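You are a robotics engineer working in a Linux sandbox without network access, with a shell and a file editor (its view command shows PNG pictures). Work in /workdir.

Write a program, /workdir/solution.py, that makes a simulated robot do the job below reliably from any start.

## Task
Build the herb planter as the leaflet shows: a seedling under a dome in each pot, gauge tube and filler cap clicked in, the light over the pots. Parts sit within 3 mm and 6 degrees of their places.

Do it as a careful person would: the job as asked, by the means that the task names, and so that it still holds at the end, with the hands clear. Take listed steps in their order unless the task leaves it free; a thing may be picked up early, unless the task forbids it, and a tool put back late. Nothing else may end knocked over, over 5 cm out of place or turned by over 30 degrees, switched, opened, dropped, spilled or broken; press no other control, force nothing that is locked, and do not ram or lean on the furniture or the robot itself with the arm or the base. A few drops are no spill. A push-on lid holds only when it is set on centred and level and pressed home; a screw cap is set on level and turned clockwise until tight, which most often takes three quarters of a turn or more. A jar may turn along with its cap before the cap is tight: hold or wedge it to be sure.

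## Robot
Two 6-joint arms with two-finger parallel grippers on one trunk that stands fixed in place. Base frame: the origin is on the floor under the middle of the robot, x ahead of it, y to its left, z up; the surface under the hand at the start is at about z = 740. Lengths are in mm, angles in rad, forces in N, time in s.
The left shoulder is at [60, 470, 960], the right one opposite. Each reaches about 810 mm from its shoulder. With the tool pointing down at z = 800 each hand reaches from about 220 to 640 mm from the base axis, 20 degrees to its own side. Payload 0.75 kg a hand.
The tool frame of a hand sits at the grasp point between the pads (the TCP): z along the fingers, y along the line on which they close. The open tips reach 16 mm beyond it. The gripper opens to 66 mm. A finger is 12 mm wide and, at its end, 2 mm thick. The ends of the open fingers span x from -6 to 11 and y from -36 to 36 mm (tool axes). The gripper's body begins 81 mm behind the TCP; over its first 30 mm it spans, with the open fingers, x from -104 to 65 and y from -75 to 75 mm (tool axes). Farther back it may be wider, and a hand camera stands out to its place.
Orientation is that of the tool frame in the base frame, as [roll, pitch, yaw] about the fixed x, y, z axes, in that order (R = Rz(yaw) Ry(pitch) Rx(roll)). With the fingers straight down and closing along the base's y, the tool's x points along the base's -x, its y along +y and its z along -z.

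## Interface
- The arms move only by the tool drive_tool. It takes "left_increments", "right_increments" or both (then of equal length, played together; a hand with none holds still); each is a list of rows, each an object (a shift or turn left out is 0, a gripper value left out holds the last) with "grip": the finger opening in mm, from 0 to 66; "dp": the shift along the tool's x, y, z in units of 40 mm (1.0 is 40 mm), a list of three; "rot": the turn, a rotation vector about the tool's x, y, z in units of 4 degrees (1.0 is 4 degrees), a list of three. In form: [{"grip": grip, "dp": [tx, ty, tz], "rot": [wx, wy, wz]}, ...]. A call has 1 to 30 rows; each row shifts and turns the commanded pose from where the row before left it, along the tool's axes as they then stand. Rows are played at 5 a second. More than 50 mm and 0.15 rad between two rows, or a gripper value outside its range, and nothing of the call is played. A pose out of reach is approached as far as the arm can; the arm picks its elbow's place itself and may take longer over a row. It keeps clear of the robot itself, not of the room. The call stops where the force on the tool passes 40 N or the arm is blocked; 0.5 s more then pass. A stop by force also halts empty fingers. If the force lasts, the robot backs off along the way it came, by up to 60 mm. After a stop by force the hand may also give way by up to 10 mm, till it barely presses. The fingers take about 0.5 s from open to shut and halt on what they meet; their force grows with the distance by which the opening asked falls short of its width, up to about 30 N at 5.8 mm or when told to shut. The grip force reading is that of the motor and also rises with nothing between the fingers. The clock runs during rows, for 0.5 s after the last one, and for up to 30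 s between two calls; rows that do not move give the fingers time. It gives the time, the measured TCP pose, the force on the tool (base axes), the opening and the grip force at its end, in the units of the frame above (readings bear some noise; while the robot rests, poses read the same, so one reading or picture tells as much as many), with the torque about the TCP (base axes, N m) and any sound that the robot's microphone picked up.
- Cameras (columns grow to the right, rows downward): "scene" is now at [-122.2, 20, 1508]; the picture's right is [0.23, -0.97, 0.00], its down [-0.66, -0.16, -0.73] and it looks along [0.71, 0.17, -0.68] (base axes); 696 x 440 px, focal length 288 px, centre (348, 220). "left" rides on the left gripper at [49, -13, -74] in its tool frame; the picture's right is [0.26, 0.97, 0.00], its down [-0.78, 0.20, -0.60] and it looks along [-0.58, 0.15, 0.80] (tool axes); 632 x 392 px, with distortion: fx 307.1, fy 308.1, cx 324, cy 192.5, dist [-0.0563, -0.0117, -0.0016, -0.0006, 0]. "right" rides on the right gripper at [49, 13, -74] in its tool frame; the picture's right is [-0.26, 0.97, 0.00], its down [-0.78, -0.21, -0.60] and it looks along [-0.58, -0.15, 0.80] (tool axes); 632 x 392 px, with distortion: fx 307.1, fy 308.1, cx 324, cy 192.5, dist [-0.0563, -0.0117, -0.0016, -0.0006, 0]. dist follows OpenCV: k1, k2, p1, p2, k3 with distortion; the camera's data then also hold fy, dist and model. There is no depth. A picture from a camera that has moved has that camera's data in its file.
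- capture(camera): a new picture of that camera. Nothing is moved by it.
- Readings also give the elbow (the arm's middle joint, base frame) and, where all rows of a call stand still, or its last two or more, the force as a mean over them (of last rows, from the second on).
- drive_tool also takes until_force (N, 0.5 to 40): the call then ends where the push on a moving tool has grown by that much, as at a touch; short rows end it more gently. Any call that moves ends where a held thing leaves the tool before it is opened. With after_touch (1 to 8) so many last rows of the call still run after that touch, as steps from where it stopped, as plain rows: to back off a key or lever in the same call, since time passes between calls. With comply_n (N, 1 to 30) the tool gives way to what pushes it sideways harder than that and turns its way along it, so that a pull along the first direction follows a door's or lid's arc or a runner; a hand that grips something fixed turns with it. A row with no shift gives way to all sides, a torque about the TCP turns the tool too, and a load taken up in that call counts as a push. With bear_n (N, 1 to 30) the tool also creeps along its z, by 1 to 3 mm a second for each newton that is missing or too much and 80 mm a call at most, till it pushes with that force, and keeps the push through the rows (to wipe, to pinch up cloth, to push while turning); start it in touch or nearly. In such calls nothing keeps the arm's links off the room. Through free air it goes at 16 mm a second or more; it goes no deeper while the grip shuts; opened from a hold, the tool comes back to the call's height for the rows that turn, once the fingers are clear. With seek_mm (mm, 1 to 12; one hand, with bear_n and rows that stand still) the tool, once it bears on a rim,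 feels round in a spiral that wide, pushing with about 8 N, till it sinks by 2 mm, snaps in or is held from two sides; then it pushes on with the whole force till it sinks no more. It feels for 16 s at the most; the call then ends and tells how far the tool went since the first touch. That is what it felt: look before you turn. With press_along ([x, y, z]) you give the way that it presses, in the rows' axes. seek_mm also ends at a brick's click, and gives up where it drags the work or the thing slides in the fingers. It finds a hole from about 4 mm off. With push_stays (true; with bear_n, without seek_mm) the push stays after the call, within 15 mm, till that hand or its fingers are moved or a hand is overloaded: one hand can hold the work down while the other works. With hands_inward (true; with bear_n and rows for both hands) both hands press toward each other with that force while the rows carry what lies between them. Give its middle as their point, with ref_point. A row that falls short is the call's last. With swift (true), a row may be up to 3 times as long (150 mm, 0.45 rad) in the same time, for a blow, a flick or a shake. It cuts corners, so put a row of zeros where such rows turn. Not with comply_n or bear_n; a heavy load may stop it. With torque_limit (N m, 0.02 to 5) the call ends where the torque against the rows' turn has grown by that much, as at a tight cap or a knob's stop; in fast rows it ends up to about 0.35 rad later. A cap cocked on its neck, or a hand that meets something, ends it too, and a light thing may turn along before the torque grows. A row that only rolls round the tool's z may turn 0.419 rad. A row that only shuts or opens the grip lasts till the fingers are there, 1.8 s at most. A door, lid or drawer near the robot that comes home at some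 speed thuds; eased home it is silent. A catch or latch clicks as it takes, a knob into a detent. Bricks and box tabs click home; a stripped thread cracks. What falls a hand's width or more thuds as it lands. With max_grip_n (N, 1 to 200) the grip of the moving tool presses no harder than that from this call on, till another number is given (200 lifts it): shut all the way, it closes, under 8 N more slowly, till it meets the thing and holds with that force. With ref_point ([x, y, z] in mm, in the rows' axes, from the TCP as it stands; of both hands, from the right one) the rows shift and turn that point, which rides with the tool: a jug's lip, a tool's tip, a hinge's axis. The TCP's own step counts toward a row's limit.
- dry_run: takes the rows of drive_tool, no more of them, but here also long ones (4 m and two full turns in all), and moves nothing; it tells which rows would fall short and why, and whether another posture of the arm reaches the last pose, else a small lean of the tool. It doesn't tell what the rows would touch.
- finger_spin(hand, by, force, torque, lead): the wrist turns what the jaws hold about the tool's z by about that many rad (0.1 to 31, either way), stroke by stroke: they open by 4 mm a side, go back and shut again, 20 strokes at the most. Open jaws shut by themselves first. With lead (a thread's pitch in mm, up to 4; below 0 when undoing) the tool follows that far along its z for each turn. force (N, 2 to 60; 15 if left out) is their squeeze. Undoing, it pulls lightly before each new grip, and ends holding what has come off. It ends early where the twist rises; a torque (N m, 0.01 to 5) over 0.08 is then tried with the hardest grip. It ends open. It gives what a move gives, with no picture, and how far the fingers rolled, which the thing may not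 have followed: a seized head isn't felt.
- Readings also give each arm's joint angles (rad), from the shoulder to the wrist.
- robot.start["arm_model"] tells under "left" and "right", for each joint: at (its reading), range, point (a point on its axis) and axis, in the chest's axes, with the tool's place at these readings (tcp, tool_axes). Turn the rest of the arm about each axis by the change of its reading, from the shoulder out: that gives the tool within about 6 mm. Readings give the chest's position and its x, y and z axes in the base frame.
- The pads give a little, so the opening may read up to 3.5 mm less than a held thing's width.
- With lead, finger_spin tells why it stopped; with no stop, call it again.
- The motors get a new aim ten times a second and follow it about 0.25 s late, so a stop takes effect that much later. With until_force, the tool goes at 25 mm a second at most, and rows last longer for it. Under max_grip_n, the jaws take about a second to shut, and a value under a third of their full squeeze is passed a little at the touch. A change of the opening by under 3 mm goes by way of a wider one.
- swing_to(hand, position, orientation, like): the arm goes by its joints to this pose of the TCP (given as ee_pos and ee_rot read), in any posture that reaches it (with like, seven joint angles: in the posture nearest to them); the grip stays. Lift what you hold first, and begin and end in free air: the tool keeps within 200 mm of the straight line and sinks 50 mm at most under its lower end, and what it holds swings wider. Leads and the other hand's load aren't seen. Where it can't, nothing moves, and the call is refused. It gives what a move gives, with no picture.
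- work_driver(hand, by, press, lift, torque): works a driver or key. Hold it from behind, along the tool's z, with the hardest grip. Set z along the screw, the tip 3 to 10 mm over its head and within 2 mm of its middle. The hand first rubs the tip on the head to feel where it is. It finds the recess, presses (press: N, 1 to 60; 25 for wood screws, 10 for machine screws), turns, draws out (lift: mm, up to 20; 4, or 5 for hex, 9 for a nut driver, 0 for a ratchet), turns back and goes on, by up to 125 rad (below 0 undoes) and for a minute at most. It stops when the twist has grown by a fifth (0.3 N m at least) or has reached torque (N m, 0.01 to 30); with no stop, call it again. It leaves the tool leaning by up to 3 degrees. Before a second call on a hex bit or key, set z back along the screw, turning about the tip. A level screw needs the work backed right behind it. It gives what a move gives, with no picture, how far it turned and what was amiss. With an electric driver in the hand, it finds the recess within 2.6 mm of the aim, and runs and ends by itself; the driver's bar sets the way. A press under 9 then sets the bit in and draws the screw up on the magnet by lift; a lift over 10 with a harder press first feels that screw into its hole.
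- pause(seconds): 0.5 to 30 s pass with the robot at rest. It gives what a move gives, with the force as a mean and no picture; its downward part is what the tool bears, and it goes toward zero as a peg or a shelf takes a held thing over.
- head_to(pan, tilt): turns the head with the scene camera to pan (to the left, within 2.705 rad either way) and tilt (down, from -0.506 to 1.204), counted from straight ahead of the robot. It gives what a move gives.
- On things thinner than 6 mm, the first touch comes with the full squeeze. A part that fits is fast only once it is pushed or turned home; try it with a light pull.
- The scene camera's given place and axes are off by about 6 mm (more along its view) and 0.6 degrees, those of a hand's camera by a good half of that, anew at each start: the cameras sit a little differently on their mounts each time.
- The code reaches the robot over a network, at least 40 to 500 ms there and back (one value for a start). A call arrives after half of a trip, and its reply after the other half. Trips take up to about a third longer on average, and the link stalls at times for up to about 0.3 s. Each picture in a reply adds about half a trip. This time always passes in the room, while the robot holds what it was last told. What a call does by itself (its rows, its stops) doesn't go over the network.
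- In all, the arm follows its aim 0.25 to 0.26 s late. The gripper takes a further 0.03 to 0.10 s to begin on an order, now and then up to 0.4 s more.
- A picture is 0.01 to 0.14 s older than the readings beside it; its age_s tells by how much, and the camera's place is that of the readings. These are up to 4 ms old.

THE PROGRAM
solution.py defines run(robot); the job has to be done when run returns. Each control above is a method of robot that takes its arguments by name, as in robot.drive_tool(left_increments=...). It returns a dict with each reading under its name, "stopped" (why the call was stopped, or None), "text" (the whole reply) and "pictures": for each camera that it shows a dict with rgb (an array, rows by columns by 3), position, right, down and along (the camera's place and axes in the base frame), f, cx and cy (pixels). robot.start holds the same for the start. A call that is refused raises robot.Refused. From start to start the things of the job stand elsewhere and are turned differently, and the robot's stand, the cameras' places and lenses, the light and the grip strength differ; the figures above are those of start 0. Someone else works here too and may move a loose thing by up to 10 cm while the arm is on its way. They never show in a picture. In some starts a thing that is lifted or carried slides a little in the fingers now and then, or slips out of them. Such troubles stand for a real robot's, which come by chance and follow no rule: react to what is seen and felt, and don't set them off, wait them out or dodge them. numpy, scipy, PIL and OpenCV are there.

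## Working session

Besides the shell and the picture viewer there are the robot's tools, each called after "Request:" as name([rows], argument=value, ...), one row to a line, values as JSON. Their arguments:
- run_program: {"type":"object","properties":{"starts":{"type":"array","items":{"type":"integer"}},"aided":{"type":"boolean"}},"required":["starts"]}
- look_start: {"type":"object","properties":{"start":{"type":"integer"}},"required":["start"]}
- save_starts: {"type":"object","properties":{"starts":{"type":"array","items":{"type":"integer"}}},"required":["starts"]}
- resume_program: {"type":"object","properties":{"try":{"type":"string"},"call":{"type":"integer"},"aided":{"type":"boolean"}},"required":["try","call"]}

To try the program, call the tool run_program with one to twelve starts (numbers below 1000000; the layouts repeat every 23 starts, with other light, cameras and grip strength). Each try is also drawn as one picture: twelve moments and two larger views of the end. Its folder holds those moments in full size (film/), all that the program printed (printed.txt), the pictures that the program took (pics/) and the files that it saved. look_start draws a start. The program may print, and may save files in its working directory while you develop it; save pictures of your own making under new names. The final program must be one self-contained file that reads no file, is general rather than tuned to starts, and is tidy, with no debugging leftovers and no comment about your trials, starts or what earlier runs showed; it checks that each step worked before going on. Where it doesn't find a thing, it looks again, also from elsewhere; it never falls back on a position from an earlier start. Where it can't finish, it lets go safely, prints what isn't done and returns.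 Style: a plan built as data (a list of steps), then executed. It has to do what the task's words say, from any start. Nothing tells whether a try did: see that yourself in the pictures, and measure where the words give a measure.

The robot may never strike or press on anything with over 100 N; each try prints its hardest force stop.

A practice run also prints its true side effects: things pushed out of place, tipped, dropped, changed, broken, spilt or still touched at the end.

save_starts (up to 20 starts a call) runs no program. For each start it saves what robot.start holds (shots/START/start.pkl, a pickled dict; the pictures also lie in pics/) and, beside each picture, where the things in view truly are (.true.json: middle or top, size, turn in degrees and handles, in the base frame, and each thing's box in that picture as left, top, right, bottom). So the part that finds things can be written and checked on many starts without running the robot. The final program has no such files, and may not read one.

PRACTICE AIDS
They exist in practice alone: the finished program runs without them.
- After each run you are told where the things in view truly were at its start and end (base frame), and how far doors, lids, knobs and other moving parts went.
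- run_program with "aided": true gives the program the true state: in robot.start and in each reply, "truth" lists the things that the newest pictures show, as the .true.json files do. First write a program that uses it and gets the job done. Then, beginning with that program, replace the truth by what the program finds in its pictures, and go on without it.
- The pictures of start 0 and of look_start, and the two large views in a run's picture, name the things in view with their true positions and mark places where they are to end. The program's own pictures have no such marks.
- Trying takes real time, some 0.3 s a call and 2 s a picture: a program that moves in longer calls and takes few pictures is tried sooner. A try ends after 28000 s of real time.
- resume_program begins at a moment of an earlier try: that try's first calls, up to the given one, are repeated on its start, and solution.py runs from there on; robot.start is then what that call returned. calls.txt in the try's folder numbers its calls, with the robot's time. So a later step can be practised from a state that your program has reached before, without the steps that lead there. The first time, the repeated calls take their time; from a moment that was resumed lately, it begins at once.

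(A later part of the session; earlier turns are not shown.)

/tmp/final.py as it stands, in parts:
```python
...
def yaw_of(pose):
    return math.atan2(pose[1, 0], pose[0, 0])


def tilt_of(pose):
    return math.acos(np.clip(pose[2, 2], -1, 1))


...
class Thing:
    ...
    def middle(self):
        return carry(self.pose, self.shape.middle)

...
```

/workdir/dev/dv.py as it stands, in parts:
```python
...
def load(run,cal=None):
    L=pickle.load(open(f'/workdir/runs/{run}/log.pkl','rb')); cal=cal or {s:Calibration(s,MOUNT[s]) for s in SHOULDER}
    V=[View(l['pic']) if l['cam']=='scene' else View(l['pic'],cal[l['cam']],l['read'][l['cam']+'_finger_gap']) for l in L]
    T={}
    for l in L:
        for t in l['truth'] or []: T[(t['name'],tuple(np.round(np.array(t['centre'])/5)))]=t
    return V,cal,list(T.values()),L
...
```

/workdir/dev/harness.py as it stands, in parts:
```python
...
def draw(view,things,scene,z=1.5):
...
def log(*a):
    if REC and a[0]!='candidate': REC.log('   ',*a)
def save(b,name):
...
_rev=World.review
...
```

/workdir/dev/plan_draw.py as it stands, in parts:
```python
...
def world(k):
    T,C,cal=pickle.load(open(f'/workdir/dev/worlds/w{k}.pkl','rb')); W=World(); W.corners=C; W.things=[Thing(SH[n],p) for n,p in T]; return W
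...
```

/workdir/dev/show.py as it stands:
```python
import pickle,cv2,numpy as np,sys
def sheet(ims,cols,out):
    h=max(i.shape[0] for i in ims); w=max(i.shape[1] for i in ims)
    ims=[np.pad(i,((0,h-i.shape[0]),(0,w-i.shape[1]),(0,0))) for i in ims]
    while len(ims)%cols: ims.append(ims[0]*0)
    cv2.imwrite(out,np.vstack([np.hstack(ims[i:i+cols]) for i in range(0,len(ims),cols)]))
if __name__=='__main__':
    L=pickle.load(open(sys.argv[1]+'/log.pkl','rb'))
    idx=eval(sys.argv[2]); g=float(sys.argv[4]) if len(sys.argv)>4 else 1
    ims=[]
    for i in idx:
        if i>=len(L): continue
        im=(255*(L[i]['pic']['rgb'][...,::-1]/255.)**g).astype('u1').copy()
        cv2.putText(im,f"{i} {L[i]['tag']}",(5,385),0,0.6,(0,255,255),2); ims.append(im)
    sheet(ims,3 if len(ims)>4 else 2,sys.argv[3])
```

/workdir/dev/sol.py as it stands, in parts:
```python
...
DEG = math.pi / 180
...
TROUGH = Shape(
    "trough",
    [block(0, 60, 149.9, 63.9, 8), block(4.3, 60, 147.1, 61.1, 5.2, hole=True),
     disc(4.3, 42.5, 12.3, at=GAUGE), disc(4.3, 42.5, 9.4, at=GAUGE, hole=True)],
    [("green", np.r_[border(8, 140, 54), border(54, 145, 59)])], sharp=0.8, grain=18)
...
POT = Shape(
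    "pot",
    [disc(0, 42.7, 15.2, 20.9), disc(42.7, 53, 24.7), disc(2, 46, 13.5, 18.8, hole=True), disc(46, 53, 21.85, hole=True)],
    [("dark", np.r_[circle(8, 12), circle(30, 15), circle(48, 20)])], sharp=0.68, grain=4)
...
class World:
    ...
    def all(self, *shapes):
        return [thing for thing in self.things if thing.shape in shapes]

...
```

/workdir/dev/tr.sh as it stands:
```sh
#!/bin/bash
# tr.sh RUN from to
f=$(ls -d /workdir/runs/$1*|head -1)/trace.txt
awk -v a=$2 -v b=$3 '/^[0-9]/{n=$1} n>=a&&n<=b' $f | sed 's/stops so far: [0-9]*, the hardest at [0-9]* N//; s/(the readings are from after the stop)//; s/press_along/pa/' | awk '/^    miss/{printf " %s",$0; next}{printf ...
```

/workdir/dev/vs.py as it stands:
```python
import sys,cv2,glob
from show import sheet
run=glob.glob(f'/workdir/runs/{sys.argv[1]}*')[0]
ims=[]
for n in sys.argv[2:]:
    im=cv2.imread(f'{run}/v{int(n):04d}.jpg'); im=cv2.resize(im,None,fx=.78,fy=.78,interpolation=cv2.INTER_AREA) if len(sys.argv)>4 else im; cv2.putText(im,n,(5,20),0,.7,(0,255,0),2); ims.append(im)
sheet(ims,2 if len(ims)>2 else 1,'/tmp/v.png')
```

View /tmp/v.png

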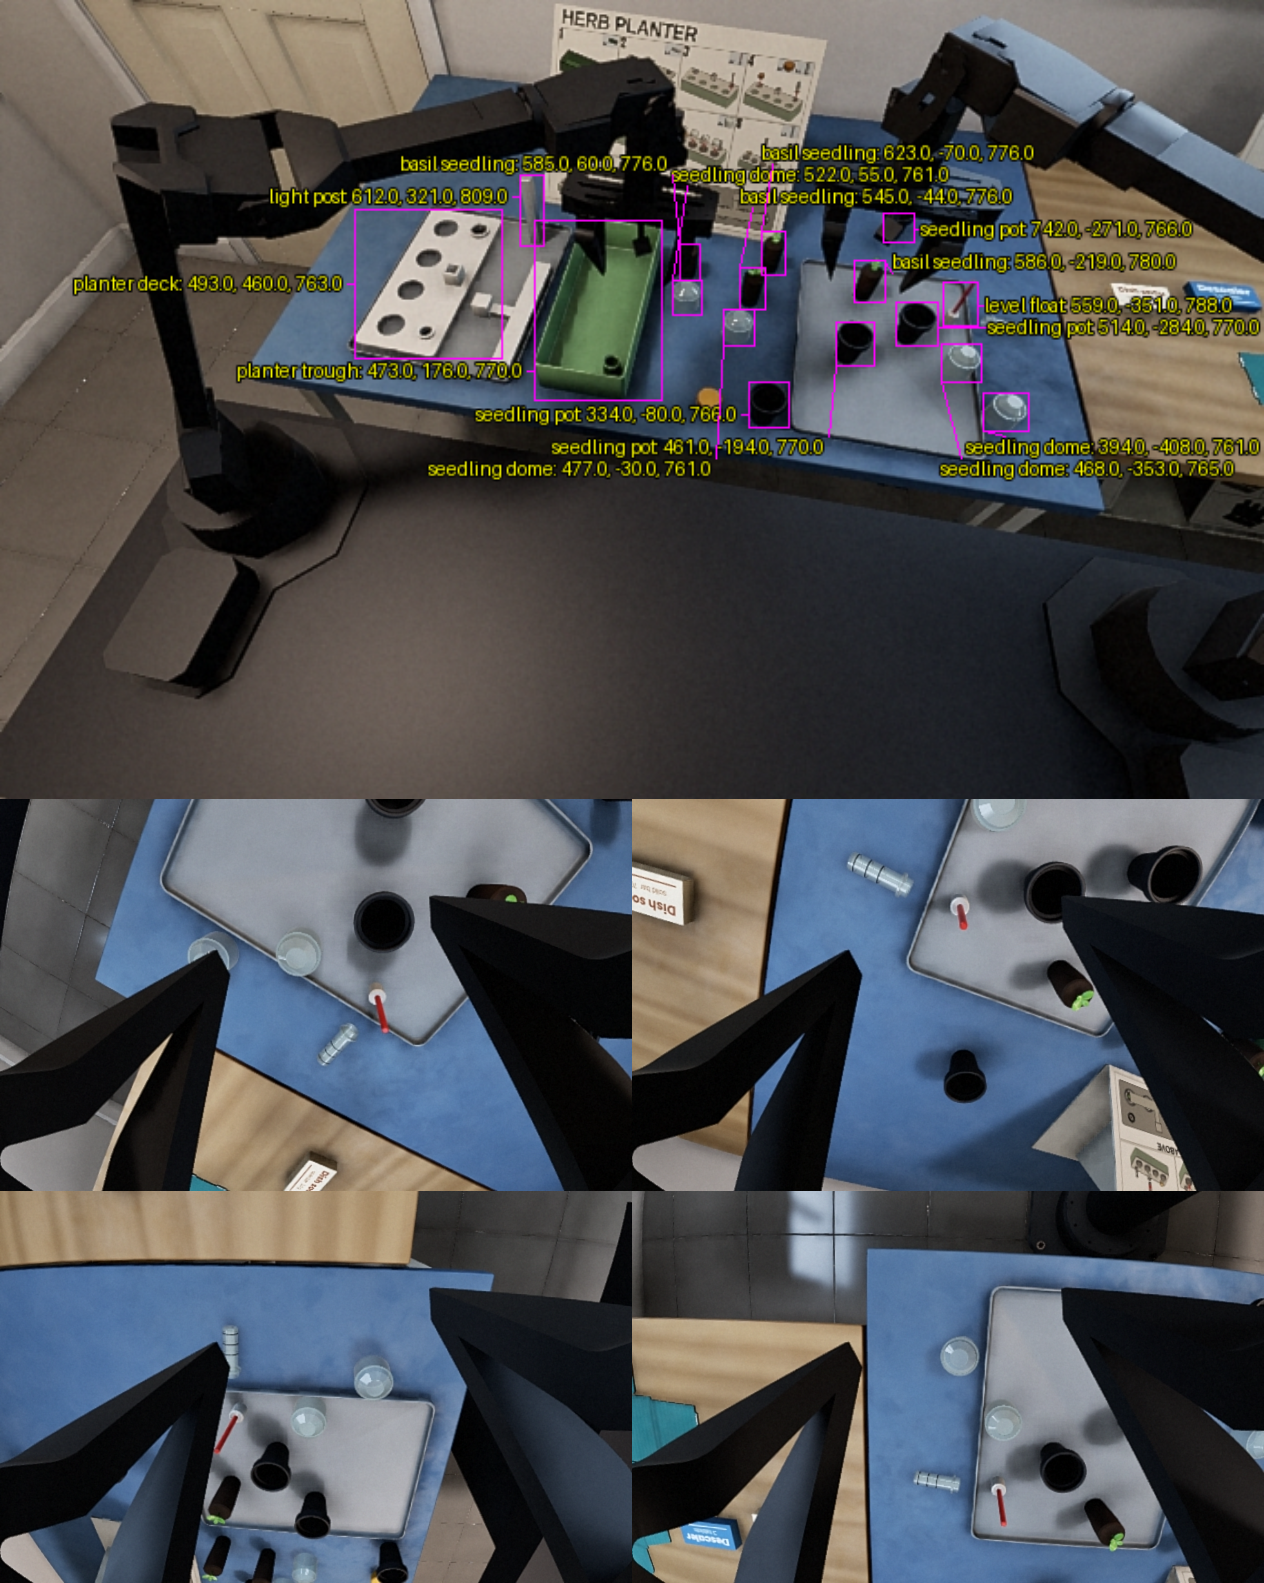

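```bash
cd /workdir/dev; cat ../runs/035_start85/printed.txt | cut -c1-200; grep -n "TROUBLE\|CHECKPOINT\|reviewed\|verdict\|pop" ../runs/035_start85/trace.txt | cut -c1-200
```

```text
Trying again, since the pot has moved.
Trying again, since the seedling is not where it was.
Trying again, since the seedling is not where it was.
Trying again, since the seedling is not where it was.
undone [] cpu 243
43:    CHECKPOINT survey 42
72:    CHECKPOINT site_trough 60
115:    verdict deck rating 1.08 True
116:    CHECKPOINT deck 84
215:    verdict float rating 0.83 False
225:    verdict float rating 0.93 True
226:    CHECKPOINT float 148
278:    CHECKPOINT filler cap 177
366:    verdict gauge tube rating 1.25 False
376:    verdict gauge tube rating 1.16 True
387:241 528s l 9  [263.4 215.1 909.5] F [ 0.2 -0.4 -4.5] gap 2.6 0.0 heard: pop
394:    verdict gauge tube rating 1.23 False
404:    verdict gauge tube rating 1.17 True
417:    CHECKPOINT gauge tube 258
463:    verdict pot 4 rating 1.18 True
464:    CHECKPOINT pot 4 283
511:    verdict pot 3 rating 1.23 True
512:    CHECKPOINT pot 3 309
523:    TROUBLE the pot has moved
577:    verdict pot 2 rating 1.09 True
578:    CHECKPOINT pot 2 344
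624:    verdict pot 1 rating 0.91 True
625:    CHECKPOINT pot 1 369
637:    TROUBLE the seedling is not where it was
650:    verdict seedling 1 rating 0.58 False
653:    verdict seedling 2 rating 0.49 False
656:    verdict seedling 3 rating 0.55 False
659:    verdict seedling 4 rating 0.56 True
660:    reviewed; lost [] missing [] not upright []
672:    TROUBLE the seedling is not where it was
685:    verdict seedling 1 rating 0.62 False
688:    verdict seedling 2 rating 0.72 False
689:    reviewed; lost [] missing [] not upright []
767:    verdict seedling 4 rating 0.95 True
768:    CHECKPOINT seedling 4 447
819:    verdict seedling 3 rating 0.80 True
820:    CHECKPOINT seedling 3 475
827:    TROUBLE the seedling is not where it was
838:    verdict seedling 1 rating 0.46 False
841:    verdict seedling 2 rating 0.37 False
842:    reviewed; lost ['seedling'] missing ['seedling'] not upright []
851:    verdict seedling 1 rating 0.72 True
852:    reviewed; lost [] missing [] not upright []
899:    verdict seedling 2 rating 0.90 True
900:    CHECKPOINT seedling 2 518
975:    verdict dome 4 rating 0.98 True
976:    CHECKPOINT dome 4 558
1043:    verdict dome 3 rating 0.87 True
1044:    CHECKPOINT dome 3 594
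1100:    verdict dome 2 rating 0.98 True
1101:    CHECKPOINT dome 2 624
1155:    verdict dome 1 rating 0.97 True
1156:    CHECKPOINT dome 1 653
1205:    verdict post rating 1.02 False
1215:    verdict post rating 1.01 True
1216:    CHECKPOINT post 686
1269:    verdict lamp rating 1.04 True
1270:    CHECKPOINT lamp 713
1280:    verdict dome 1 rating 0.89 True
1283:    verdict dome 2 rating 0.90 True
1286:    verdict dome 3 rating 0.90 True
1289:    verdict dome 4 rating 0.92 True
1293:    verdict lamp rating 0.96 True
1294:    CHECKPOINT inspect 719
1296:    CHECKPOINT withdraw 720
```

```bash
cd /workdir/dev; cat ../runs/035_start86/printed.txt | cut -c1-200; grep -n "TROUBLE\|CHECKPOINT\|reviewed\|route" ../runs/035_start86/trace.txt | cut -c1-200 | tail -50
```

```text
Trying again, since the pot has moved.
Trying again, since the pot is not where it was.
Trying again, since the pot is not where it was.
FAILED pot 4
undone ['pot 4', 'seedling 1', 'seedling 2', 'seedling 3', 'seedling 4', 'dome 1', 'dome 2', 'dome 3', 'dome 4', 'post', 'lamp'] cpu 174
43:    CHECKPOINT survey 42
44:    route 0.3 pot False left tilt 8 q [1.04, 0.54, 1.73, 0.07, 0.75, -0.4] [0.23, 0.9, 1.03, 0.01, 1.07, -0.04]
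54:    TROUBLE the pot has moved
57:    route 0.7 trough False left tilt 8 q [0.86, 0.8, 1.25, 0.11, 0.99, -0.83] [1.08, 0.92, 1.0, -0.05, 1.09, 0.31]
86:    CHECKPOINT site_trough 68
87:    route 1.1 deck True left tilt 8 q [0.2, 0.46, 1.96, 0.04, 0.86, -2.97] [0.91, 0.77, 1.16, -0.02, 1.07, 0.17]
136:    CHECKPOINT deck 95
137:    route 1.1 float True right tilt 16 q [0.2, 0.41, 1.83, -0.09, 0.63, 0.27] [0.77, 0.84, 1.04, 0.02, 0.99, -0.06]
182:    CHECKPOINT float 120
183:    route 2.3 filler cap True right tilt 24 q [-0.22, 0.5, 2.05, 0.8, 0.53, -1.77] [1.15, 0.88, 1.02, -0.03, 0.82, 0.08]
261:    CHECKPOINT filler cap 164
262:    route 0.9 gauge tube True right tilt 16 q [0.18, 0.58, 1.67, -0.04, 0.62, 0.12] [0.78, 0.81, 1.01, 0.02, 1.04, -0.06]
303:    CHECKPOINT gauge tube 188
304:    route 0.8 pot True right tilt 8 q [1.04, 0.55, 1.7, -0.05, 0.76, 0.3] [1.17, 0.84, 1.04, -0.01, 1.12, 0.09]
348:    CHECKPOINT pot 1 212
349:    route 0.5 pot True right tilt 8 q [1.04, 0.55, 1.69, -0.07, 0.76, 0.39] [1.06, 0.77, 1.19, -0.04, 1.05, 0.24]
354:    TROUBLE the pot is not where it was
372:    reviewed; lost ['pot'] missing ['pot'] not upright []
388:    reviewed; lost [] missing [] not upright [('pot', [310.0, -143.0, 760.0], 78)]
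389:    route 3.3 pot True right tilt 24 q [0.27, 1.03, 0.81, 0.02, 0.87, -0.06] [1.08, 0.62, 1.52, -0.18, 0.6, 0.38]
443:    CHECKPOINT pot 2 257
444:    route 4.5 pot True left tilt 32 q [0.69, 1.06, 0.81, 0.04, 0.72, -0.08] [0.88, 0.77, 1.29, 0.52, 0.69, -0.99]
491:    CHECKPOINT pot 3 283
492:    route 10.9 pot True right tilt 56 q [0.82, 0.8, 1.36, 0.15, 1.35, 0.33] [1.06, 0.66, 1.75, -1.5, 0.79, 2.21]
498:    TROUBLE the pot is not where it was
510:    reviewed; lost ['pot'] missing ['pot'] not upright []
520:    reviewed; lost ['pot'] missing ['pot'] not upright []
530:    reviewed; lost [] missing [] not upright [('pot', [393.0, -136.0, 759.0], 78)]
531:    route 0.0 seedling False right tilt 0 q [0.66, 0.5, 1.76, -0.0, 0.89, 0.3] [0.57, 0.4, 1.94, 0.0, 0.8, 0.31]
562:    route 0.0 seedling False right tilt 0 q [0.57, 0.69, 1.4, -0.0, 1.05, 0.21] [0.36, 0.27, 2.16, 0.0, 0.71, 0.36]
593:    route 0.0 seedling False right tilt 0 q [0.76, 0.33, 2.07, -0.0, 0.75, 0.21] [0.79, 0.33, 2.06, 0.0, 0.75, 0.27]
624:    route 0.0 seedling False right tilt 0 q [0.79, 0.32, 2.07, 0.0, 0.75, 0.27] [0.79, 0.33, 2.06, 0.0, 0.75, 0.27]
655:    route 0.0 seedling False right tilt 0 q [0.8, 0.32, 2.08, 0.0, 0.74, 0.27] [0.79, 0.33, 2.06, 0.0, 0.75, 0.27]
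686:    route 0.0 seedling False right tilt 0 q [0.79, 0.33, 2.07, 0.0, 0.75, 0.27] [0.79, 0.33, 2.06, 0.0, 0.75, 0.27]
717:    route 0.0 seedling False right tilt 0 q [0.79, 0.33, 2.07, 0.0, 0.75, 0.27] [0.79, 0.33, 2.06, 0.0, 0.75, 0.27]
748:    route 0.0 seedling False right tilt 0 q [0.79, 0.33, 2.06, 0.0, 0.75, 0.27] [0.79, 0.33, 2.06, 0.0, 0.75, 0.27]
779:    route 0.0 seedling False right tilt 0 q [0.79, 0.32, 2.07, 0.0, 0.74, 0.27] [0.79, 0.33, 2.06, 0.0, 0.75, 0.27]
810:    route 0.0 seedling False right tilt 0 q [0.79, 0.33, 2.06, 0.0, 0.75, 0.27] [0.79, 0.33, 2.06, 0.0, 0.75, 0.27]
841:    route 0.0 seedling False right tilt 0 q [0.79, 0.32, 2.07, 0.0, 0.75, 0.27] [0.79, 0.33, 2.06, 0.0, 0.75, 0.27]
876:    CHECKPOINT withdraw 529
```

```bash
cd /workdir/dev; ls ../runs/035_start85/review* ../runs/035_start86/review*; cat > rv.py <<'E'
from harness import *
from show import sheet
run=sys.argv[1]; ims=[]
for n in sys.argv[2:]:
    w,views,a=pickle.load(open(f'/workdir/runs/{run}/review{int(n):04d}.pkl','rb'))
    print(n,a,[(t.shape.name,t.middle.round()) for t in w.lost],w.corners.tolist())
    for v in views:
        im=draw(v,w.things,w.things,0.8); cv2.putText(im,n,(5,20),0,.7,(0,255,0),2); ims.append(im)
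sheet(ims,3,'/tmp/v.png')
E
./tr.sh 035_start85 369 420 200 | grep -v "^[0-9].* [lr] [0-9]"
```

```text
../runs/035_start85/review0385.pkl
../runs/035_start85/review0401.pkl
../runs/035_start85/review0486.pkl
../runs/035_start85/review0492.pkl
../runs/035_start86/review0222.pkl
../runs/035_start86/review0228.pkl
../runs/035_start86/review0294.pkl
../runs/035_start86/review0300.pkl
../runs/035_start86/review0306.pkl

369 capture right
 refit deck step [ 0. 0. -0.1] [0. 0.1 0. ] doubt [0.1 0.1 0.1] [0.1 0.1 0.2] rating 1.00 seen 179 vs truth 
 fit_seated pot step [-0.2 -0.2 0. ] [ 0.4 -0.2 1.6] doubt [0.7 0.8 2. ] [0.6 0.6 0.6] rating 0.91 seen 238 vs truth 
 fit_seated pot step [0.7 0.2 0. ] [0.2 0.1 2.3] doubt [0.8 1. 4. ] [0.8 0.6 0.6] rating 0.91 seen 239 vs truth 
 verdict pot 1 rating 0.91 True
 CHECKPOINT pot 1 369
 route 5.9 seedling True left tilt 45 q [1.11, 1.11, 0.8, 0.83, 0.91, -1.38] [1.13, 0.22, 2.39, -1.42, 0.7, 2.34]
372 capture left
 refit seedling step [ 0. 0. -0.] [0.4 0.5 0. ] doubt [0.1 0.1 0. ] [0.3 0.6 0.7] rating 0.88 seen 55 vs truth 
375 capture left
 refit seedling step [0. 0. 0.] [0. 0. 0.] doubt [0.1 0.1 0. ] [0.3 0.6 0.4] rating 0.45 seen 50 vs truth 
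 refit seedling step [0. 0. 0.] [0. 0. 0.] doubt [0.1 0.1 0. ] [0.3 0.6 0.4] rating 0.49 seen 50 vs truth 
 TROUBLE the seedling is not where it was
381 capture right
383 capture right
385 capture right
 fit_seated seedling step [ 0.1 1. -0. ] [0.2 0.2 0. ] doubt [1.6 1.6 2. ] [1.3 1.3 1. ] rating 0.28 seen 64 vs truth 
 fit_seated seedling step [ 5.1 -1.7 0. ] [-0.7 -1.4 -4.3] doubt [2.2 1.6 4. ] [1.6 2.1 1.1] rating 0.58 seen 58 vs truth 
 verdict seedling 1 rating 0.58 False
 fit_seated seedling step [ 4.7 -0.2 -0. ] [-0.2 -1.6 -4.1] doubt [2. 1.6 2. ] [1.6 1.8 1.7] rating 0.49 seen 26 vs truth 
 fit_seated seedling step [13.2 -0.5 -0. ] [ 1.1 -3.1 2.5] doubt [3.1 2.8 4. ] [2.8 3.3 2.1] rating 0.55 seen 29 vs truth 
 verdict seedling 2 rating 0.49 False
 fit_seated seedling step [ 4.9 -1.6 -0. ] [-0.5 -1.3 -3.8] doubt [2. 1.7 2. ] [1.6 1.9 1.6] rating 0.55 seen 23 vs truth 
 fit_seated seedling step [6.5 7.3 0. ] [ 0.5 0.8 -3. ] doubt [2.3 2.9 4. ] [2.6 3.1 1.6] rating 0.63 seen 24 vs truth 
 verdict seedling 3 rating 0.55 False
 fit_seated seedling step [0.3 0.1 0. ] [-0. -0.7 -2.4] doubt [2.1 1.8 2. ] [1.5 1.8 1. ] rating 0.56 seen 24 vs truth 
 fit_seated seedling step [10.1 -1.4 0. ] [ 0.4 -0.4 -0.6] doubt [2.2 2.8 4. ] [2.6 3.5 1.8] rating 0.63 seen 21 vs truth 
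 verdict seedling 4 rating 0.56 True
 reviewed; lost [] missing [] not upright []
 route 5.9 seedling True left tilt 45 q [1.11, 1.12, 0.78, 0.82, 0.92, -1.38] [1.13, 0.22, 2.39, -1.42, 0.7, 2.34]
388 capture left
 refit seedling step [0. 0. 0.] [0.1 0.2 0. ] doubt [0.1 0.1 0. ] [0.3 0.6 0.8] rating 0.87 seen 55 vs truth 
391 capture left
 refit seedling step [0. 0. 0.] [0. 0. 0.] doubt [0.1 0.1 0. ] [0.2 0.5 0.3] rating 0.49 seen 48 vs truth 
 refit seedling step [0. 0. 0.] [0. 0. 0.] doubt [0.1 0.1 0. ] [0.2 0.5 0.3] rating 0.49 seen 48 vs truth 
 TROUBLE the seedling is not where it was
397 capture right
399 capture right
401 capture right
 fit_seated seedling step [-0. 1.4 0. ] [0.1 0.3 0. ] doubt [1.6 1.7 2. ] [1.3 1.4 1. ] rating 0.29 seen 64 vs truth 
 fit_seated seedling step [10. -4.6 0.1] [ 1.3 2. -3.4] doubt [2.2 2.1 4. ] [1.9 2.1 1.2] rating 0.62 seen 57 vs truth 
 verdict seedling 1 rating 0.62 False
 fit_seated seedling step [ 4.6 -0.4 0. ] [-0.2 -1.5 -4.3] doubt [1.9 1.6 2. ] [1.6 1.8 1.6] rating 0.62 seen 26 vs truth 
 fit_seated seedling step [1.9 0.8 0. ] [-0.2 -2.2 -6.7] doubt [3. 2.4 4. ] [2.6 3.2 1.9] rating 0.72 seen 23 vs truth 
 verdict seedling 2 rating 0.72 False
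 reviewed; lost [] missing [] not upright []
 route 4.1 seedling False right tilt 8 q [0.11, 0.71, 1.38, -0.01, 0.91, 0.08] [0.9, 0.91, 0.99, -0.02, 1.1, 0.12]
403 capture right
 refit seedling step [ 0. 0. -0.] [0.2 0.4 0. ] doubt [0.1 0.1 0. ] [0.3 0.2 0.7] rating 1.09 seen 64 vs truth 
406 capture right
 refit seedling step [ 0. 0. -0.] [ 0.2 -0.1 0. ] doubt [0.1 0.1 0. ] [0.2 0.1 0.5] rating 0.96 seen 77 vs truth 
 lowered [ 0.3 1.1 -0.3]
 lowered [-0.5 1. -0. ]
 lowered [-0.3 -0.1 -1.2]
414 capture right
 load seedling step [ 0.4 -1.6 -0. ] [ 1.9 0. -1.6] doubt [0.4 0.6 1. ] [0.5 0.3 0.6] rating 0.80 seen 56 vs truth 
 lowered [-0. 0.2 -0.5]
```

```bash
cd /workdir/dev; python vs.py 035_start85 372 375 388 391; cp /tmp/v.png /tmp/v1.png; python rv.py 035_start85 385 401 486 492
```

```text
385 (array([ 245.7, -176.3,  740. ]), 170) [('seedling', array([ 246., -176.,  776.]))] [[216.0001220703125, -480.0], [996.0, -480.0], [996.0, 723.999755859375], [216.0001220703125, 723.999755859375]]
401 (array([ 245.5, -176.5,  740. ]), 170) [('seedling', array([ 246., -177.,  776.]))] [[216.0001220703125, -480.0], [996.0, -480.0], [996.0, 723.999755859375], [216.0001220703125, 723.999755859375]]
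486 (array([319.8,  68.3, 806. ]), 170) [('seedling', array([320.,  68., 795.]))] [[216.0001220703125, -480.0], [996.0, -480.0], [996.0, 723.999755859375], [216.0001220703125, 723.999755859375]]
492 (array([406.,  90., 740.]), 170) [('seedling', array([320.,  68., 795.]))] [[216.0001220703125, -480.0], [996.0, -480.0], [996.0, 723.999755859375], [216.0001220703125, 723.999755859375]]
```

View /tmp/v1.png

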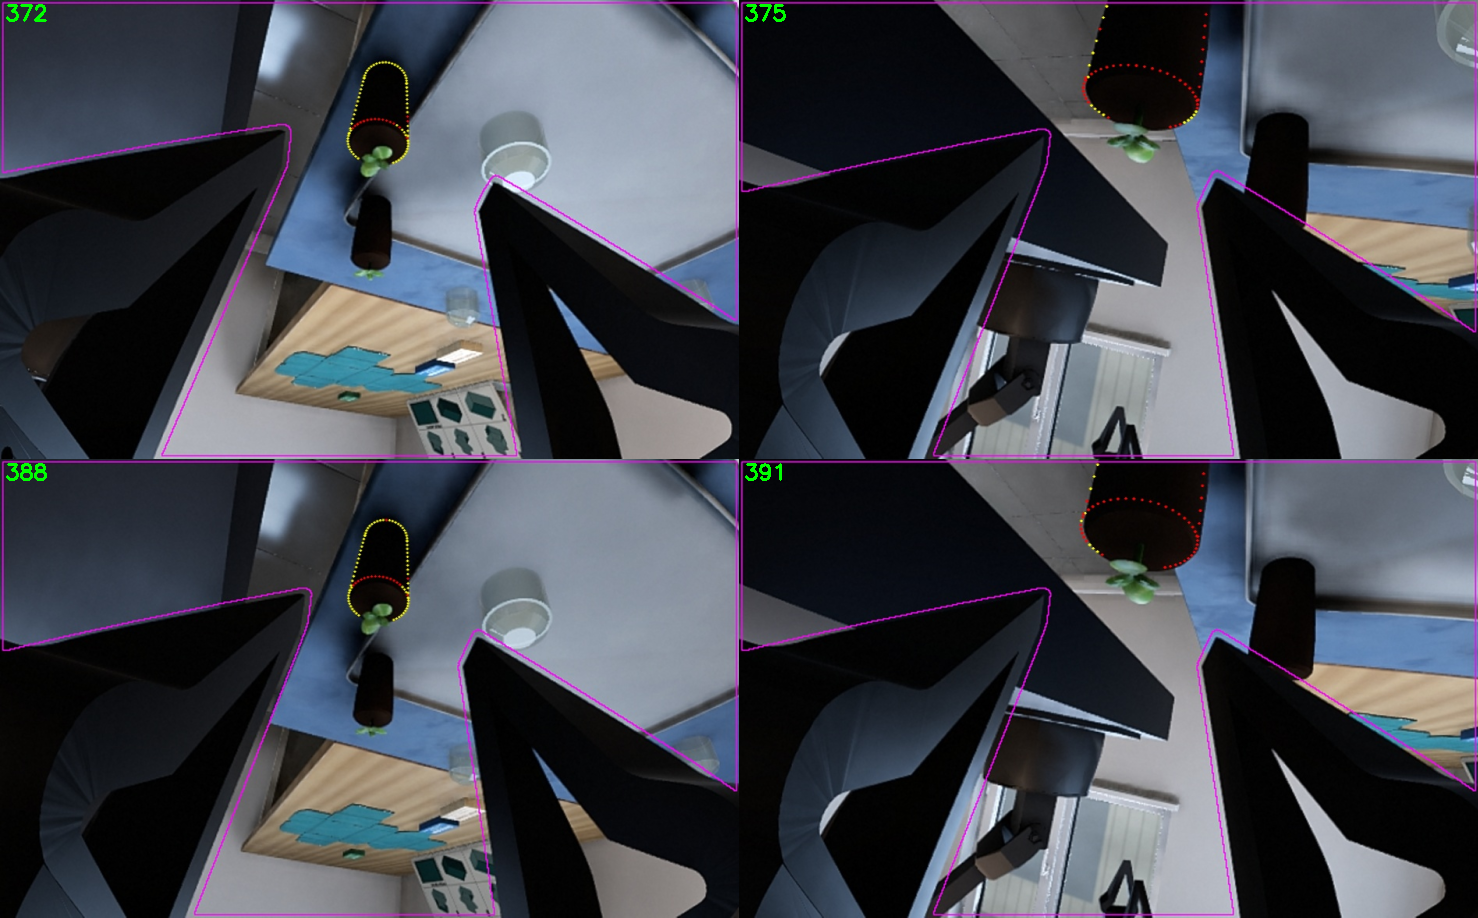

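View /tmp/v.png

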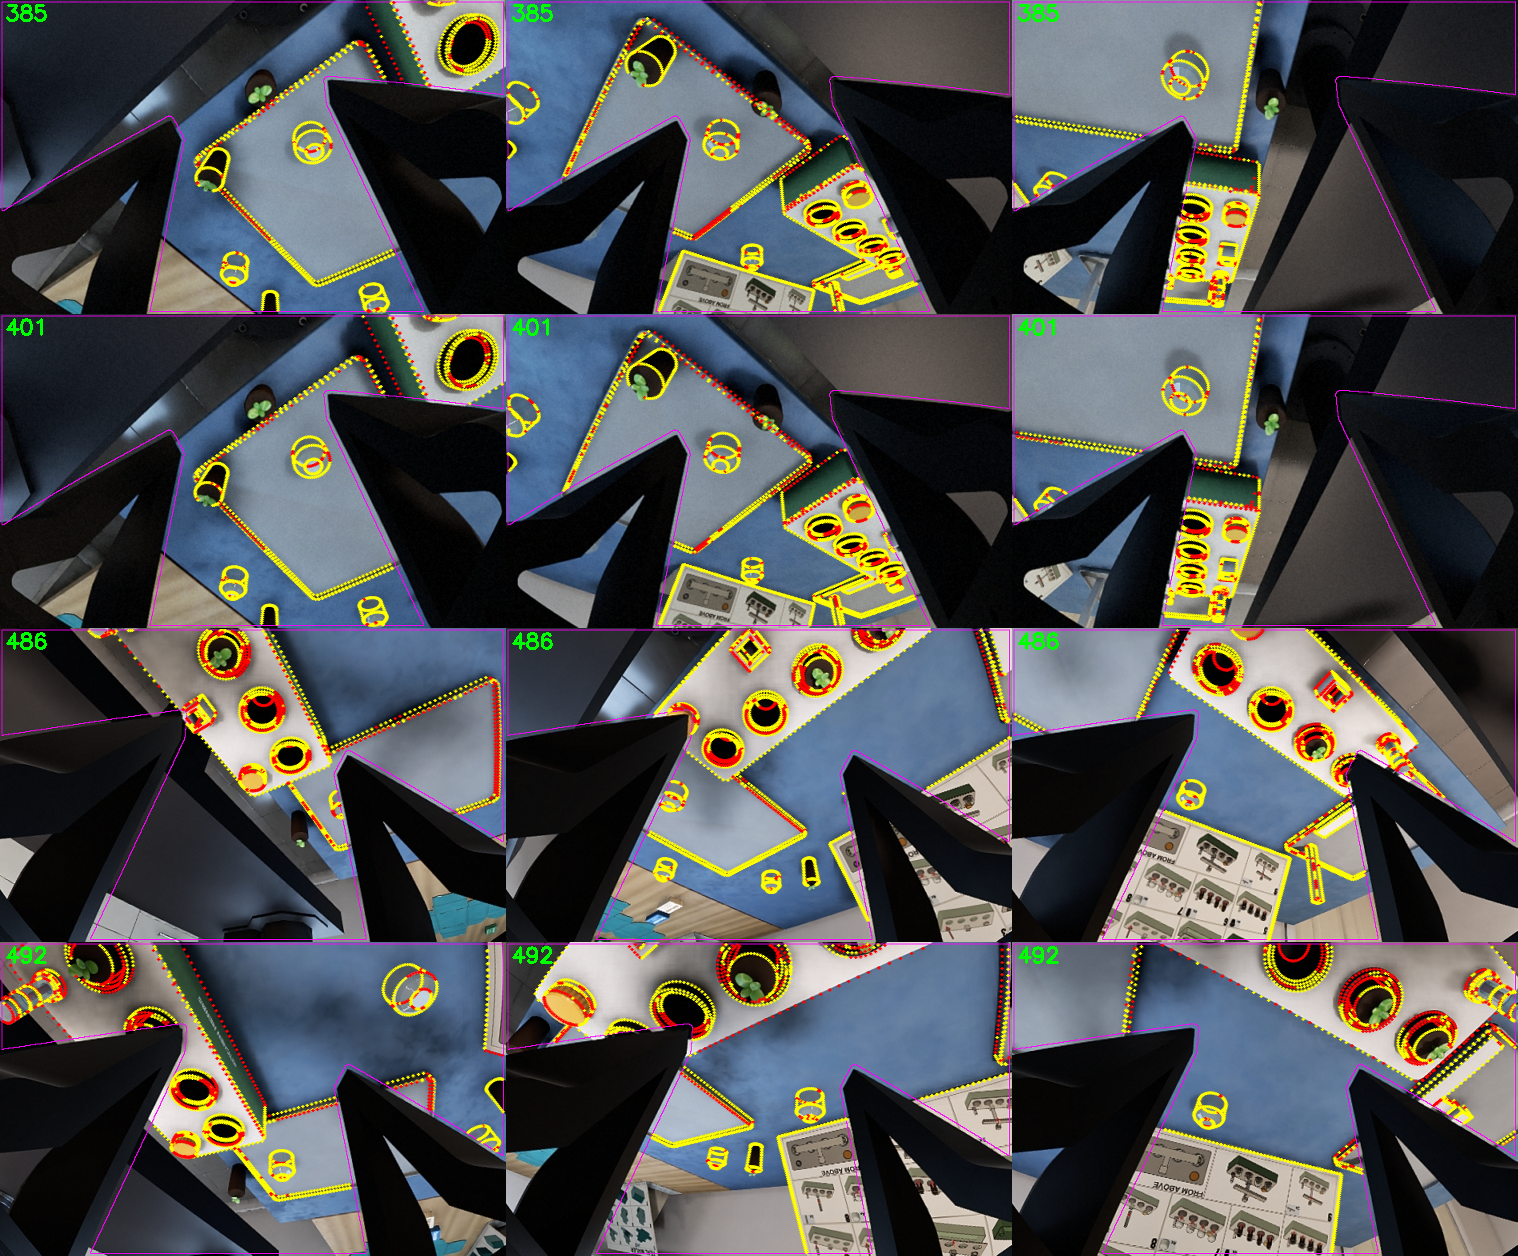

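```bash
cd /workdir/dev; ./tr.sh 035_start86 210 230 200 | grep -v "^[0-9].* [lr] [0-9]" | grep -v "fit_seated"; python rv.py 035_start86 222 228 294 306
```

```text
212 capture right
 refit deck step [0. 0. 0.3] [-0.1 -0.2 0. ] doubt [0.1 0.1 0.1] [0.2 0.1 0.2] rating 0.94 seen 241 vs truth 
 verdict pot 1 rating 0.91 True
 CHECKPOINT pot 1 212
 route 0.5 pot True right tilt 8 q [1.04, 0.55, 1.69, -0.07, 0.76, 0.39] [1.06, 0.77, 1.19, -0.04, 1.05, 0.24]
214 capture right
 refit pot step [0. 0. 0.] [0. 0. 0.] doubt [0.1 0.1 0. ] [0.7 0.5 0.9] rating 0.22 seen 235 vs truth 
 refit pot step [0. 0. 0.] [0. 0. 0.] doubt [0.1 0.1 0. ] [0.5 0.4 1. ] rating 0.41 seen 124 vs truth 
 TROUBLE the pot is not where it was
218 capture right
220 capture right
222 capture right
 verdict pot 2 rating 0.45 False
 verdict pot 3 rating 0.70 False
 verdict pot 4 rating 0.57 False
 reviewed; lost ['pot'] missing ['pot'] not upright []
224 capture right
226 capture right
228 capture right
 verdict pot 2 rating 0.62 False
 verdict pot 3 rating 0.62 False
 verdict pot 4 rating 0.54 False
 reviewed; lost [] missing [] not upright [('pot', [310.0, -143.0, 760.0], 78)]
 route 3.3 pot True right tilt 24 q [0.27, 1.03, 0.81, 0.02, 0.87, -0.06] [1.08, 0.62, 1.52, -0.18, 0.6, 0.38]
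230 capture right
 refit pot step [ 0. 0. -0.] [-1.1 0. 0. ] doubt [0.1 0.1 0. ] [0.4 0.2 0.4] rating 1.06 seen 213 vs truth 
222 (array([304. , -70.6, 740. ]), 170) [('pot', array([304., -71., 766.]))] [[220.0, 623.9998168945312], [220.0, -575.9999389648438], [995.9998779296875, -575.9999389648438], [995.9998779296875, 623.9998168945312]]
228 (array([410.,  -6., 806.]), 170) [('pot', array([304., -71., 766.]))] [[220.0, 623.9998168945312], [220.0, -575.9999389648438], [995.9998779296875, -575.9999389648438], [995.9998779296875, 623.9998168945312]]
294 (array([ 310. , -142.6,  740. ]), 170) [('pot', array([ 310., -143.,  760.]))] [[220.0, 623.9998168945312], [220.0, -575.9999389648438], [995.9998779296875, -575.9999389648438], [995.9998779296875, 623.9998168945312]]
306 (array([410.,  -6., 806.]), 170) [('pot', array([ 310., -143.,  760.]))] [[220.0, 623.9998168945312], [220.0, -575.9999389648438], [995.9998779296875, -575.9999389648438], [995.9998779296875, 623.9998168945312]]
```

View /tmp/v.png

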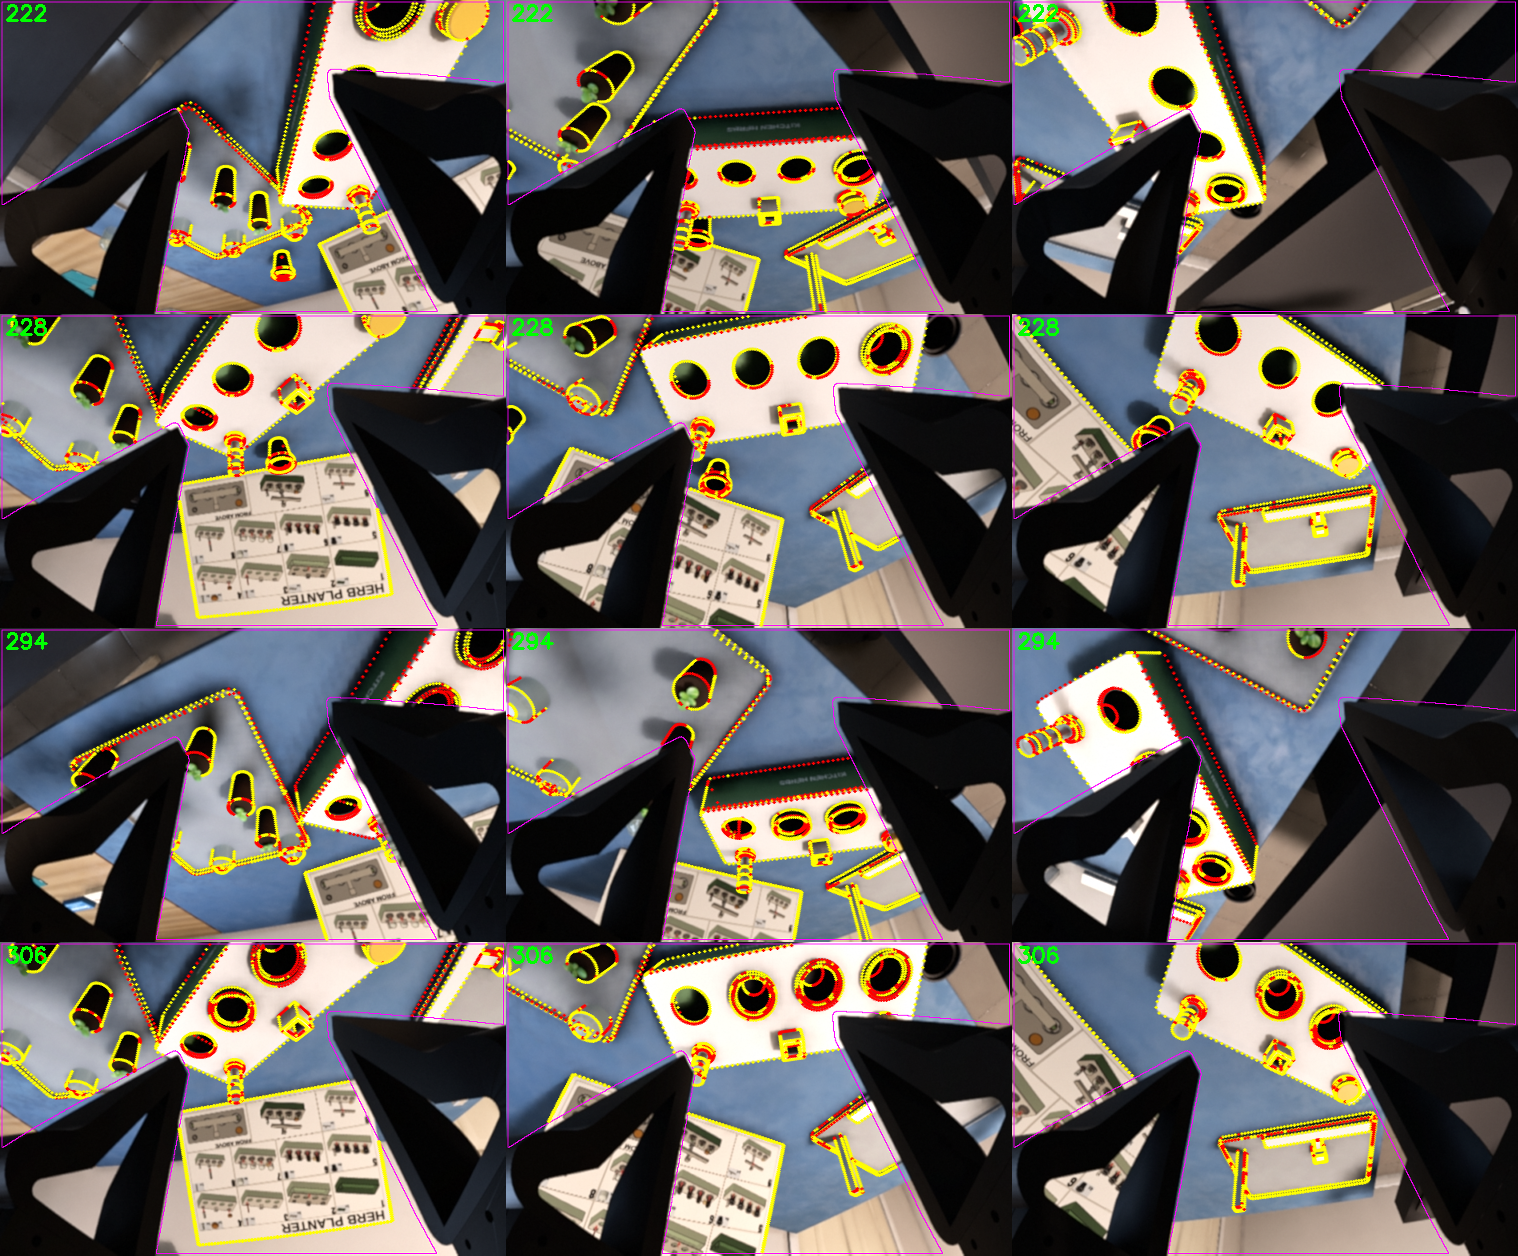

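```bash
cd /workdir/dev; ./tr.sh 035_start86 42 68 200;  ./tr.sh 035_start86 188 194 200; python - <<'E'
from harness import *
for c in ('survey','site_trough'):
    b,n=pickle.load(open(f'/workdir/runs/035_start86/cp_{c}.pkl','rb'))
    print([(t.shape.name,t.middle.round().tolist(),round(yaw_of(t.pose)/DEG)) for t in b.world.all(POT,TROUGH)])
E
python vs.py 035_start86 44 47 49 52
```

```text
42 82s l 13 [ 171. 559.5 1015.5] F [1.9 1.4 0.8] gap 66.0 0.0 
 CHECKPOINT survey 42
 route 0.3 pot False left tilt 8 q [1.04, 0.54, 1.73, 0.07, 0.75, -0.4] [0.23, 0.9, 1.03, 0.01, 1.07, -0.04]
43 117s l 21 [276.4 76.7 870. ] F [-0.4 0.6 2.1] gap 66.0 0.1 
44 capture left
 refit pot step [0. 0. 0.] [-0.2 0.4 0. ] doubt [0.1 0.1 0. ] [0.2 0.2 0.6] rating 0.81 seen 233 vs truth 
45 119s l 6 [284.6 59.6 830.4] F [0. 1.2 2.9] gap 66.0 0.0 
46 121s l 6 [286.7 62.1 821.9] F [ 0.3 -0.4 2. ] gap 66.0 0.0 miss [2.8 0.1 0.5] [-0.3 -0.4 0.4]
47 capture left
 refit pot step [0. 0. 0.] [0. 0. 0.] doubt [0.1 0.1 0. ] [0.3 0.4 0.7] rating 0.25 seen 256 vs truth 
 refit pot step [0. 0. 0.] [ 19.4 -138. 0. ] doubt [0.1 0.1 0. ] [0.3 1. 0.5] rating 1.21 seen 147 vs truth 
 TROUBLE the pot has moved
48 125s l 10 [284.3 61.9 853.9] F [-0.2 -0.9 -4. ] gap 66.0 0.2 
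49 126s l 0 {'position': [284.3, 61.9, 868.9], 'orientation': [3.13, 0.16, 1.76]} [281.3 66.7 855. ] F [-0.9 1.1 -1.8] gap 66.0 0.0 
 route 0.7 trough False left tilt 8 q [0.86, 0.8, 1.25, 0.11, 0.99, -0.83] [1.08, 0.92, 1.0, -0.05, 1.09, 0.31]
50 131s l 8 [396.2 64. 854.5] F [-2.3 4.2 1.3] gap 66.0 0.0 
51 capture left
 refit trough step [ 0. 0. -0.2] [ 0.5 -0.8 0. ] doubt [0.1 0.1 0.1] [0.2 0.7 0.3] rating 0.95 seen 228 vs truth 
52 134s l 6 [403.4 44.4 829.2] F [0.8 0.3 2.3] gap 17.7 0.1 
53 136s l 7 [401.4 43. 825.8] F [ 1.5 -1.4 1.5] gap 17.7 0.1 miss [-1.4 1.3 -3.1] [ 0.4 -0.1 -0.1]
54 capture left
 refit trough step [ 0. 0. -0.1] [ 0.2 -0.3 0. ] doubt [0.1 0.1 0.1] [0.2 1. 0.3] rating 0.96 seen 151 vs truth 
55 138s l 6 [402.3 40.9 822.4] F [-0.5 0.5 0.6] gap 17.7 0.1 miss [-0.7 -0.7 0.5] [-0. 0.3 -0.1]
56 140s l 5 [402.9 40. 815.2] F [0. 0.3 2.4] gap 17.7 0.0 
 lowered [-0.1 -1.6 2.8]
57 142s l 6 [402.6 41. 802. ] F [ 1.2 -0.7 2. ] gap 17.7 0.0 
 lowered [-0.5 -0.7 -0.3]
58 144s l 5 [403. 42.7 791.6] F [-1.2 0.8 2.2] gap 17.7 0.0 
 lowered [-0.2 1. -0.6]
59 145s l 3 [402.1 42.5 791. ] F [-0.6 1.8 6. ] gap 2.7 32.6 
60 150s l 22 [370. 6.5 791.1] F [-4.6 8.7 2.4] gap 2.7 32.7 
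61 155s l 22 [343.1 -37.3 790.9] F [-3.7 10.6 2.1] gap 2.7 33.0 
62 157s l 7 [337.6 -48.9 791.6] F [-2.4 4.9 1. ] gap 2.7 32.7 miss [-4.5 -1.7 -0.1] [-0.3 0. 2.4]
63 159s l 6 [337.6 -49.1 791.1] F [0.2 0.8 6.8] gap 2.7 32.9 
64 161s l 3 [337.2 -49.3 791.1] F [ 1.4 -0.9 0. ] gap 18.7 0.1 
65 164s l 10 [337.1 -46.7 814. ] F [ 0.8 -2. -4.7] gap 18.7 0.1 
66 165s l 0 {'position': [337.1, -46.7, 829.0], 'orientation': [3.14, 0.15, 2.41]} [334.5 -41.4 813.8] F [-2.3 4.9 -0.4] gap 18.7 0.0 
67 168s l 10 [328.6 32.4 972. ] F [ 5.2 -9.1 1.4] gap 18.7 0.0 
68 capture left
 refit trough step [ 0. 0. -0.1] [-0.4 1.2 0. ] doubt [0.1 0.1 0.2] [0.6 0.5 0.5] rating 1.07 seen 161 vs truth 
 CHECKPOINT site_trough 68
 route 1.1 deck True left tilt 8 q [0.2, 0.46, 1.96, 0.04, 0.86, -2.97] [0.91, 0.77, 1.16, -0.02, 1.07, 0.17]

188 431s r 0 {'position': [490.7, -46.4, 906.4], 'orientation': [3.08, 0.28, -2.41]} [488.1 -48.7 896.6] F [-6.7 -5.8 -0.9] gap 33.5 0.0 
 CHECKPOINT gauge tube 188
 route 0.8 pot True right tilt 8 q [1.04, 0.55, 1.7, -0.05, 0.76, 0.3] [1.17, 0.84, 1.04, -0.01, 1.12, 0.09]
189 436s r 12 [290.4 -86.9 860.5] F [0.6 1.1 2.8] gap 33.5 0.0 
190 capture right
 refit pot step [ 0. 0. -0.] [-0.3 -0. 0. ] doubt [0.1 0.1 0. ] [0.3 0.2 0.5] rating 1.06 seen 208 vs truth 
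191 438s r 6 [302.8 -74.9 823.4] F [-0.5 0.5 3.3] gap 64.4 0.1 
192 440s r 7 [307.2 -75.5 822.4] F [ 0.3 -1.9 1.5] gap 64.4 0.0 miss [ 1.9 -1.5 -0.2] [ 0. 0.2 -0.5]
193 capture right
 refit pot step [0. 0. 0.] [-0.1 -0.2 0. ] doubt [0.1 0.1 0. ] [0.2 0.2 0.3] rating 0.80 seen 253 vs truth 
194 442s r 6 [306.1 -73.5 816.4] F [0.6 0.8 2.2] gap 64.4 0.3 miss [0.7 0.6 0.8] [ 0.5 -0.1 0.1]
[('trough', [465.0, 44.0, 769.0], -93), ('pot', [695.0, -294.0, 766.0], 3), ('pot', [585.0, 29.0, 766.0], 2), ('pot', [304.0, -71.0, 766.0], -1), ('pot', [285.0, 67.0, 766.0], -5)]
[('trough', [381.0, 3.0, 770.0], -43), ('pot', [695.0, -294.0, 766.0], 3), ('pot', [585.0, 29.0, 766.0], 2), ('pot', [304.0, -71.0, 766.0], -1), ('pot', [304.0, -71.0, 766.0], -80)][ WARN:0@0.037] global loadsave.cpp:275 findDecoder imread_('/workdir/runs/035_start86/v0049.jpg'): can't open/read file: check file path/integrity
Traceback (most recent call last):
  File "/workdir/dev/vs.py", line 6, in <module>
    im=cv2.imread(f'{run}/v{int(n):04d}.jpg'); im=cv2.resize(im,None,fx=.78,fy=.78,interpolation=cv2.INTER_AREA) if len(sys.argv)>4 else im; cv2.putText(im,n,(5,20),0,.7,(0,255,0),2); ims.append(im)
                                                  ~~~~~~~~~~^^^^^^^^^^^^^^^^^^^^^^^^^^^^^^^^^^^^^^^^^^^^^^^^^^^^
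cv2.error: OpenCV(4.12.0) /io/opencv/modules/imgproc/src/resize.cpp:4208: error: (-215:Assertion failed) !ssize.empty() in function 'resize'
```

```bash
cd /workdir/dev; cat > rv2.py <<'E'
from harness import *
import harness
from show import sheet
run=sys.argv[1]; ims=[]
for n in sys.argv[2:]:
    w,views,a=pickle.load(open(f'/workdir/runs/{run}/review{int(n):04d}.pkl','rb'))
    old=list(w.things); out=[]
    sol.log=lambda *a:out.append(a)
    harness._rev(w,views,*a)
    for o in [o for o in out if o[0]=='candidate'][:4]: print(n,*o)
    new=[t for t in w.things if t not in old]
    print(n,'new',[(t.shape.name,t.middle.round(),round(tilt_of(t.pose)/DEG)) for t in new],'lost',[t.shape.name for t in w.lost])
    for v in views:
        im=draw(v,new,w.things,0.8); cv2.putText(im,n,(5,20),0,.7,(0,255,0),2); ims.append(im)
sheet(ims,3,'/tmp/v.png')
E
python rv2.py 035_start86 222 228 300 306
```

```text
Traceback (most recent call last):
  File "/workdir/dev/rv2.py", line 9, in <module>
    harness._rev(w,views,*a)
    ~~~~~~~~~~~~^^^^^^^^^^^^
  File "/workdir/dev/harness.py", line 63, in g
    r=f(*a,**k); after(r,*a,**k); return r
                 ~~~~~^^^^^^^^^^
  File "/workdir/dev/harness.py", line 70, in _review
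    cv2.imwrite(f'v{REC.pic:04d}.jpg',draw(views[-1],w.things,w.things))
                    ^^^^^^^
AttributeError: 'NoneType' object has no attribute 'pic'
```

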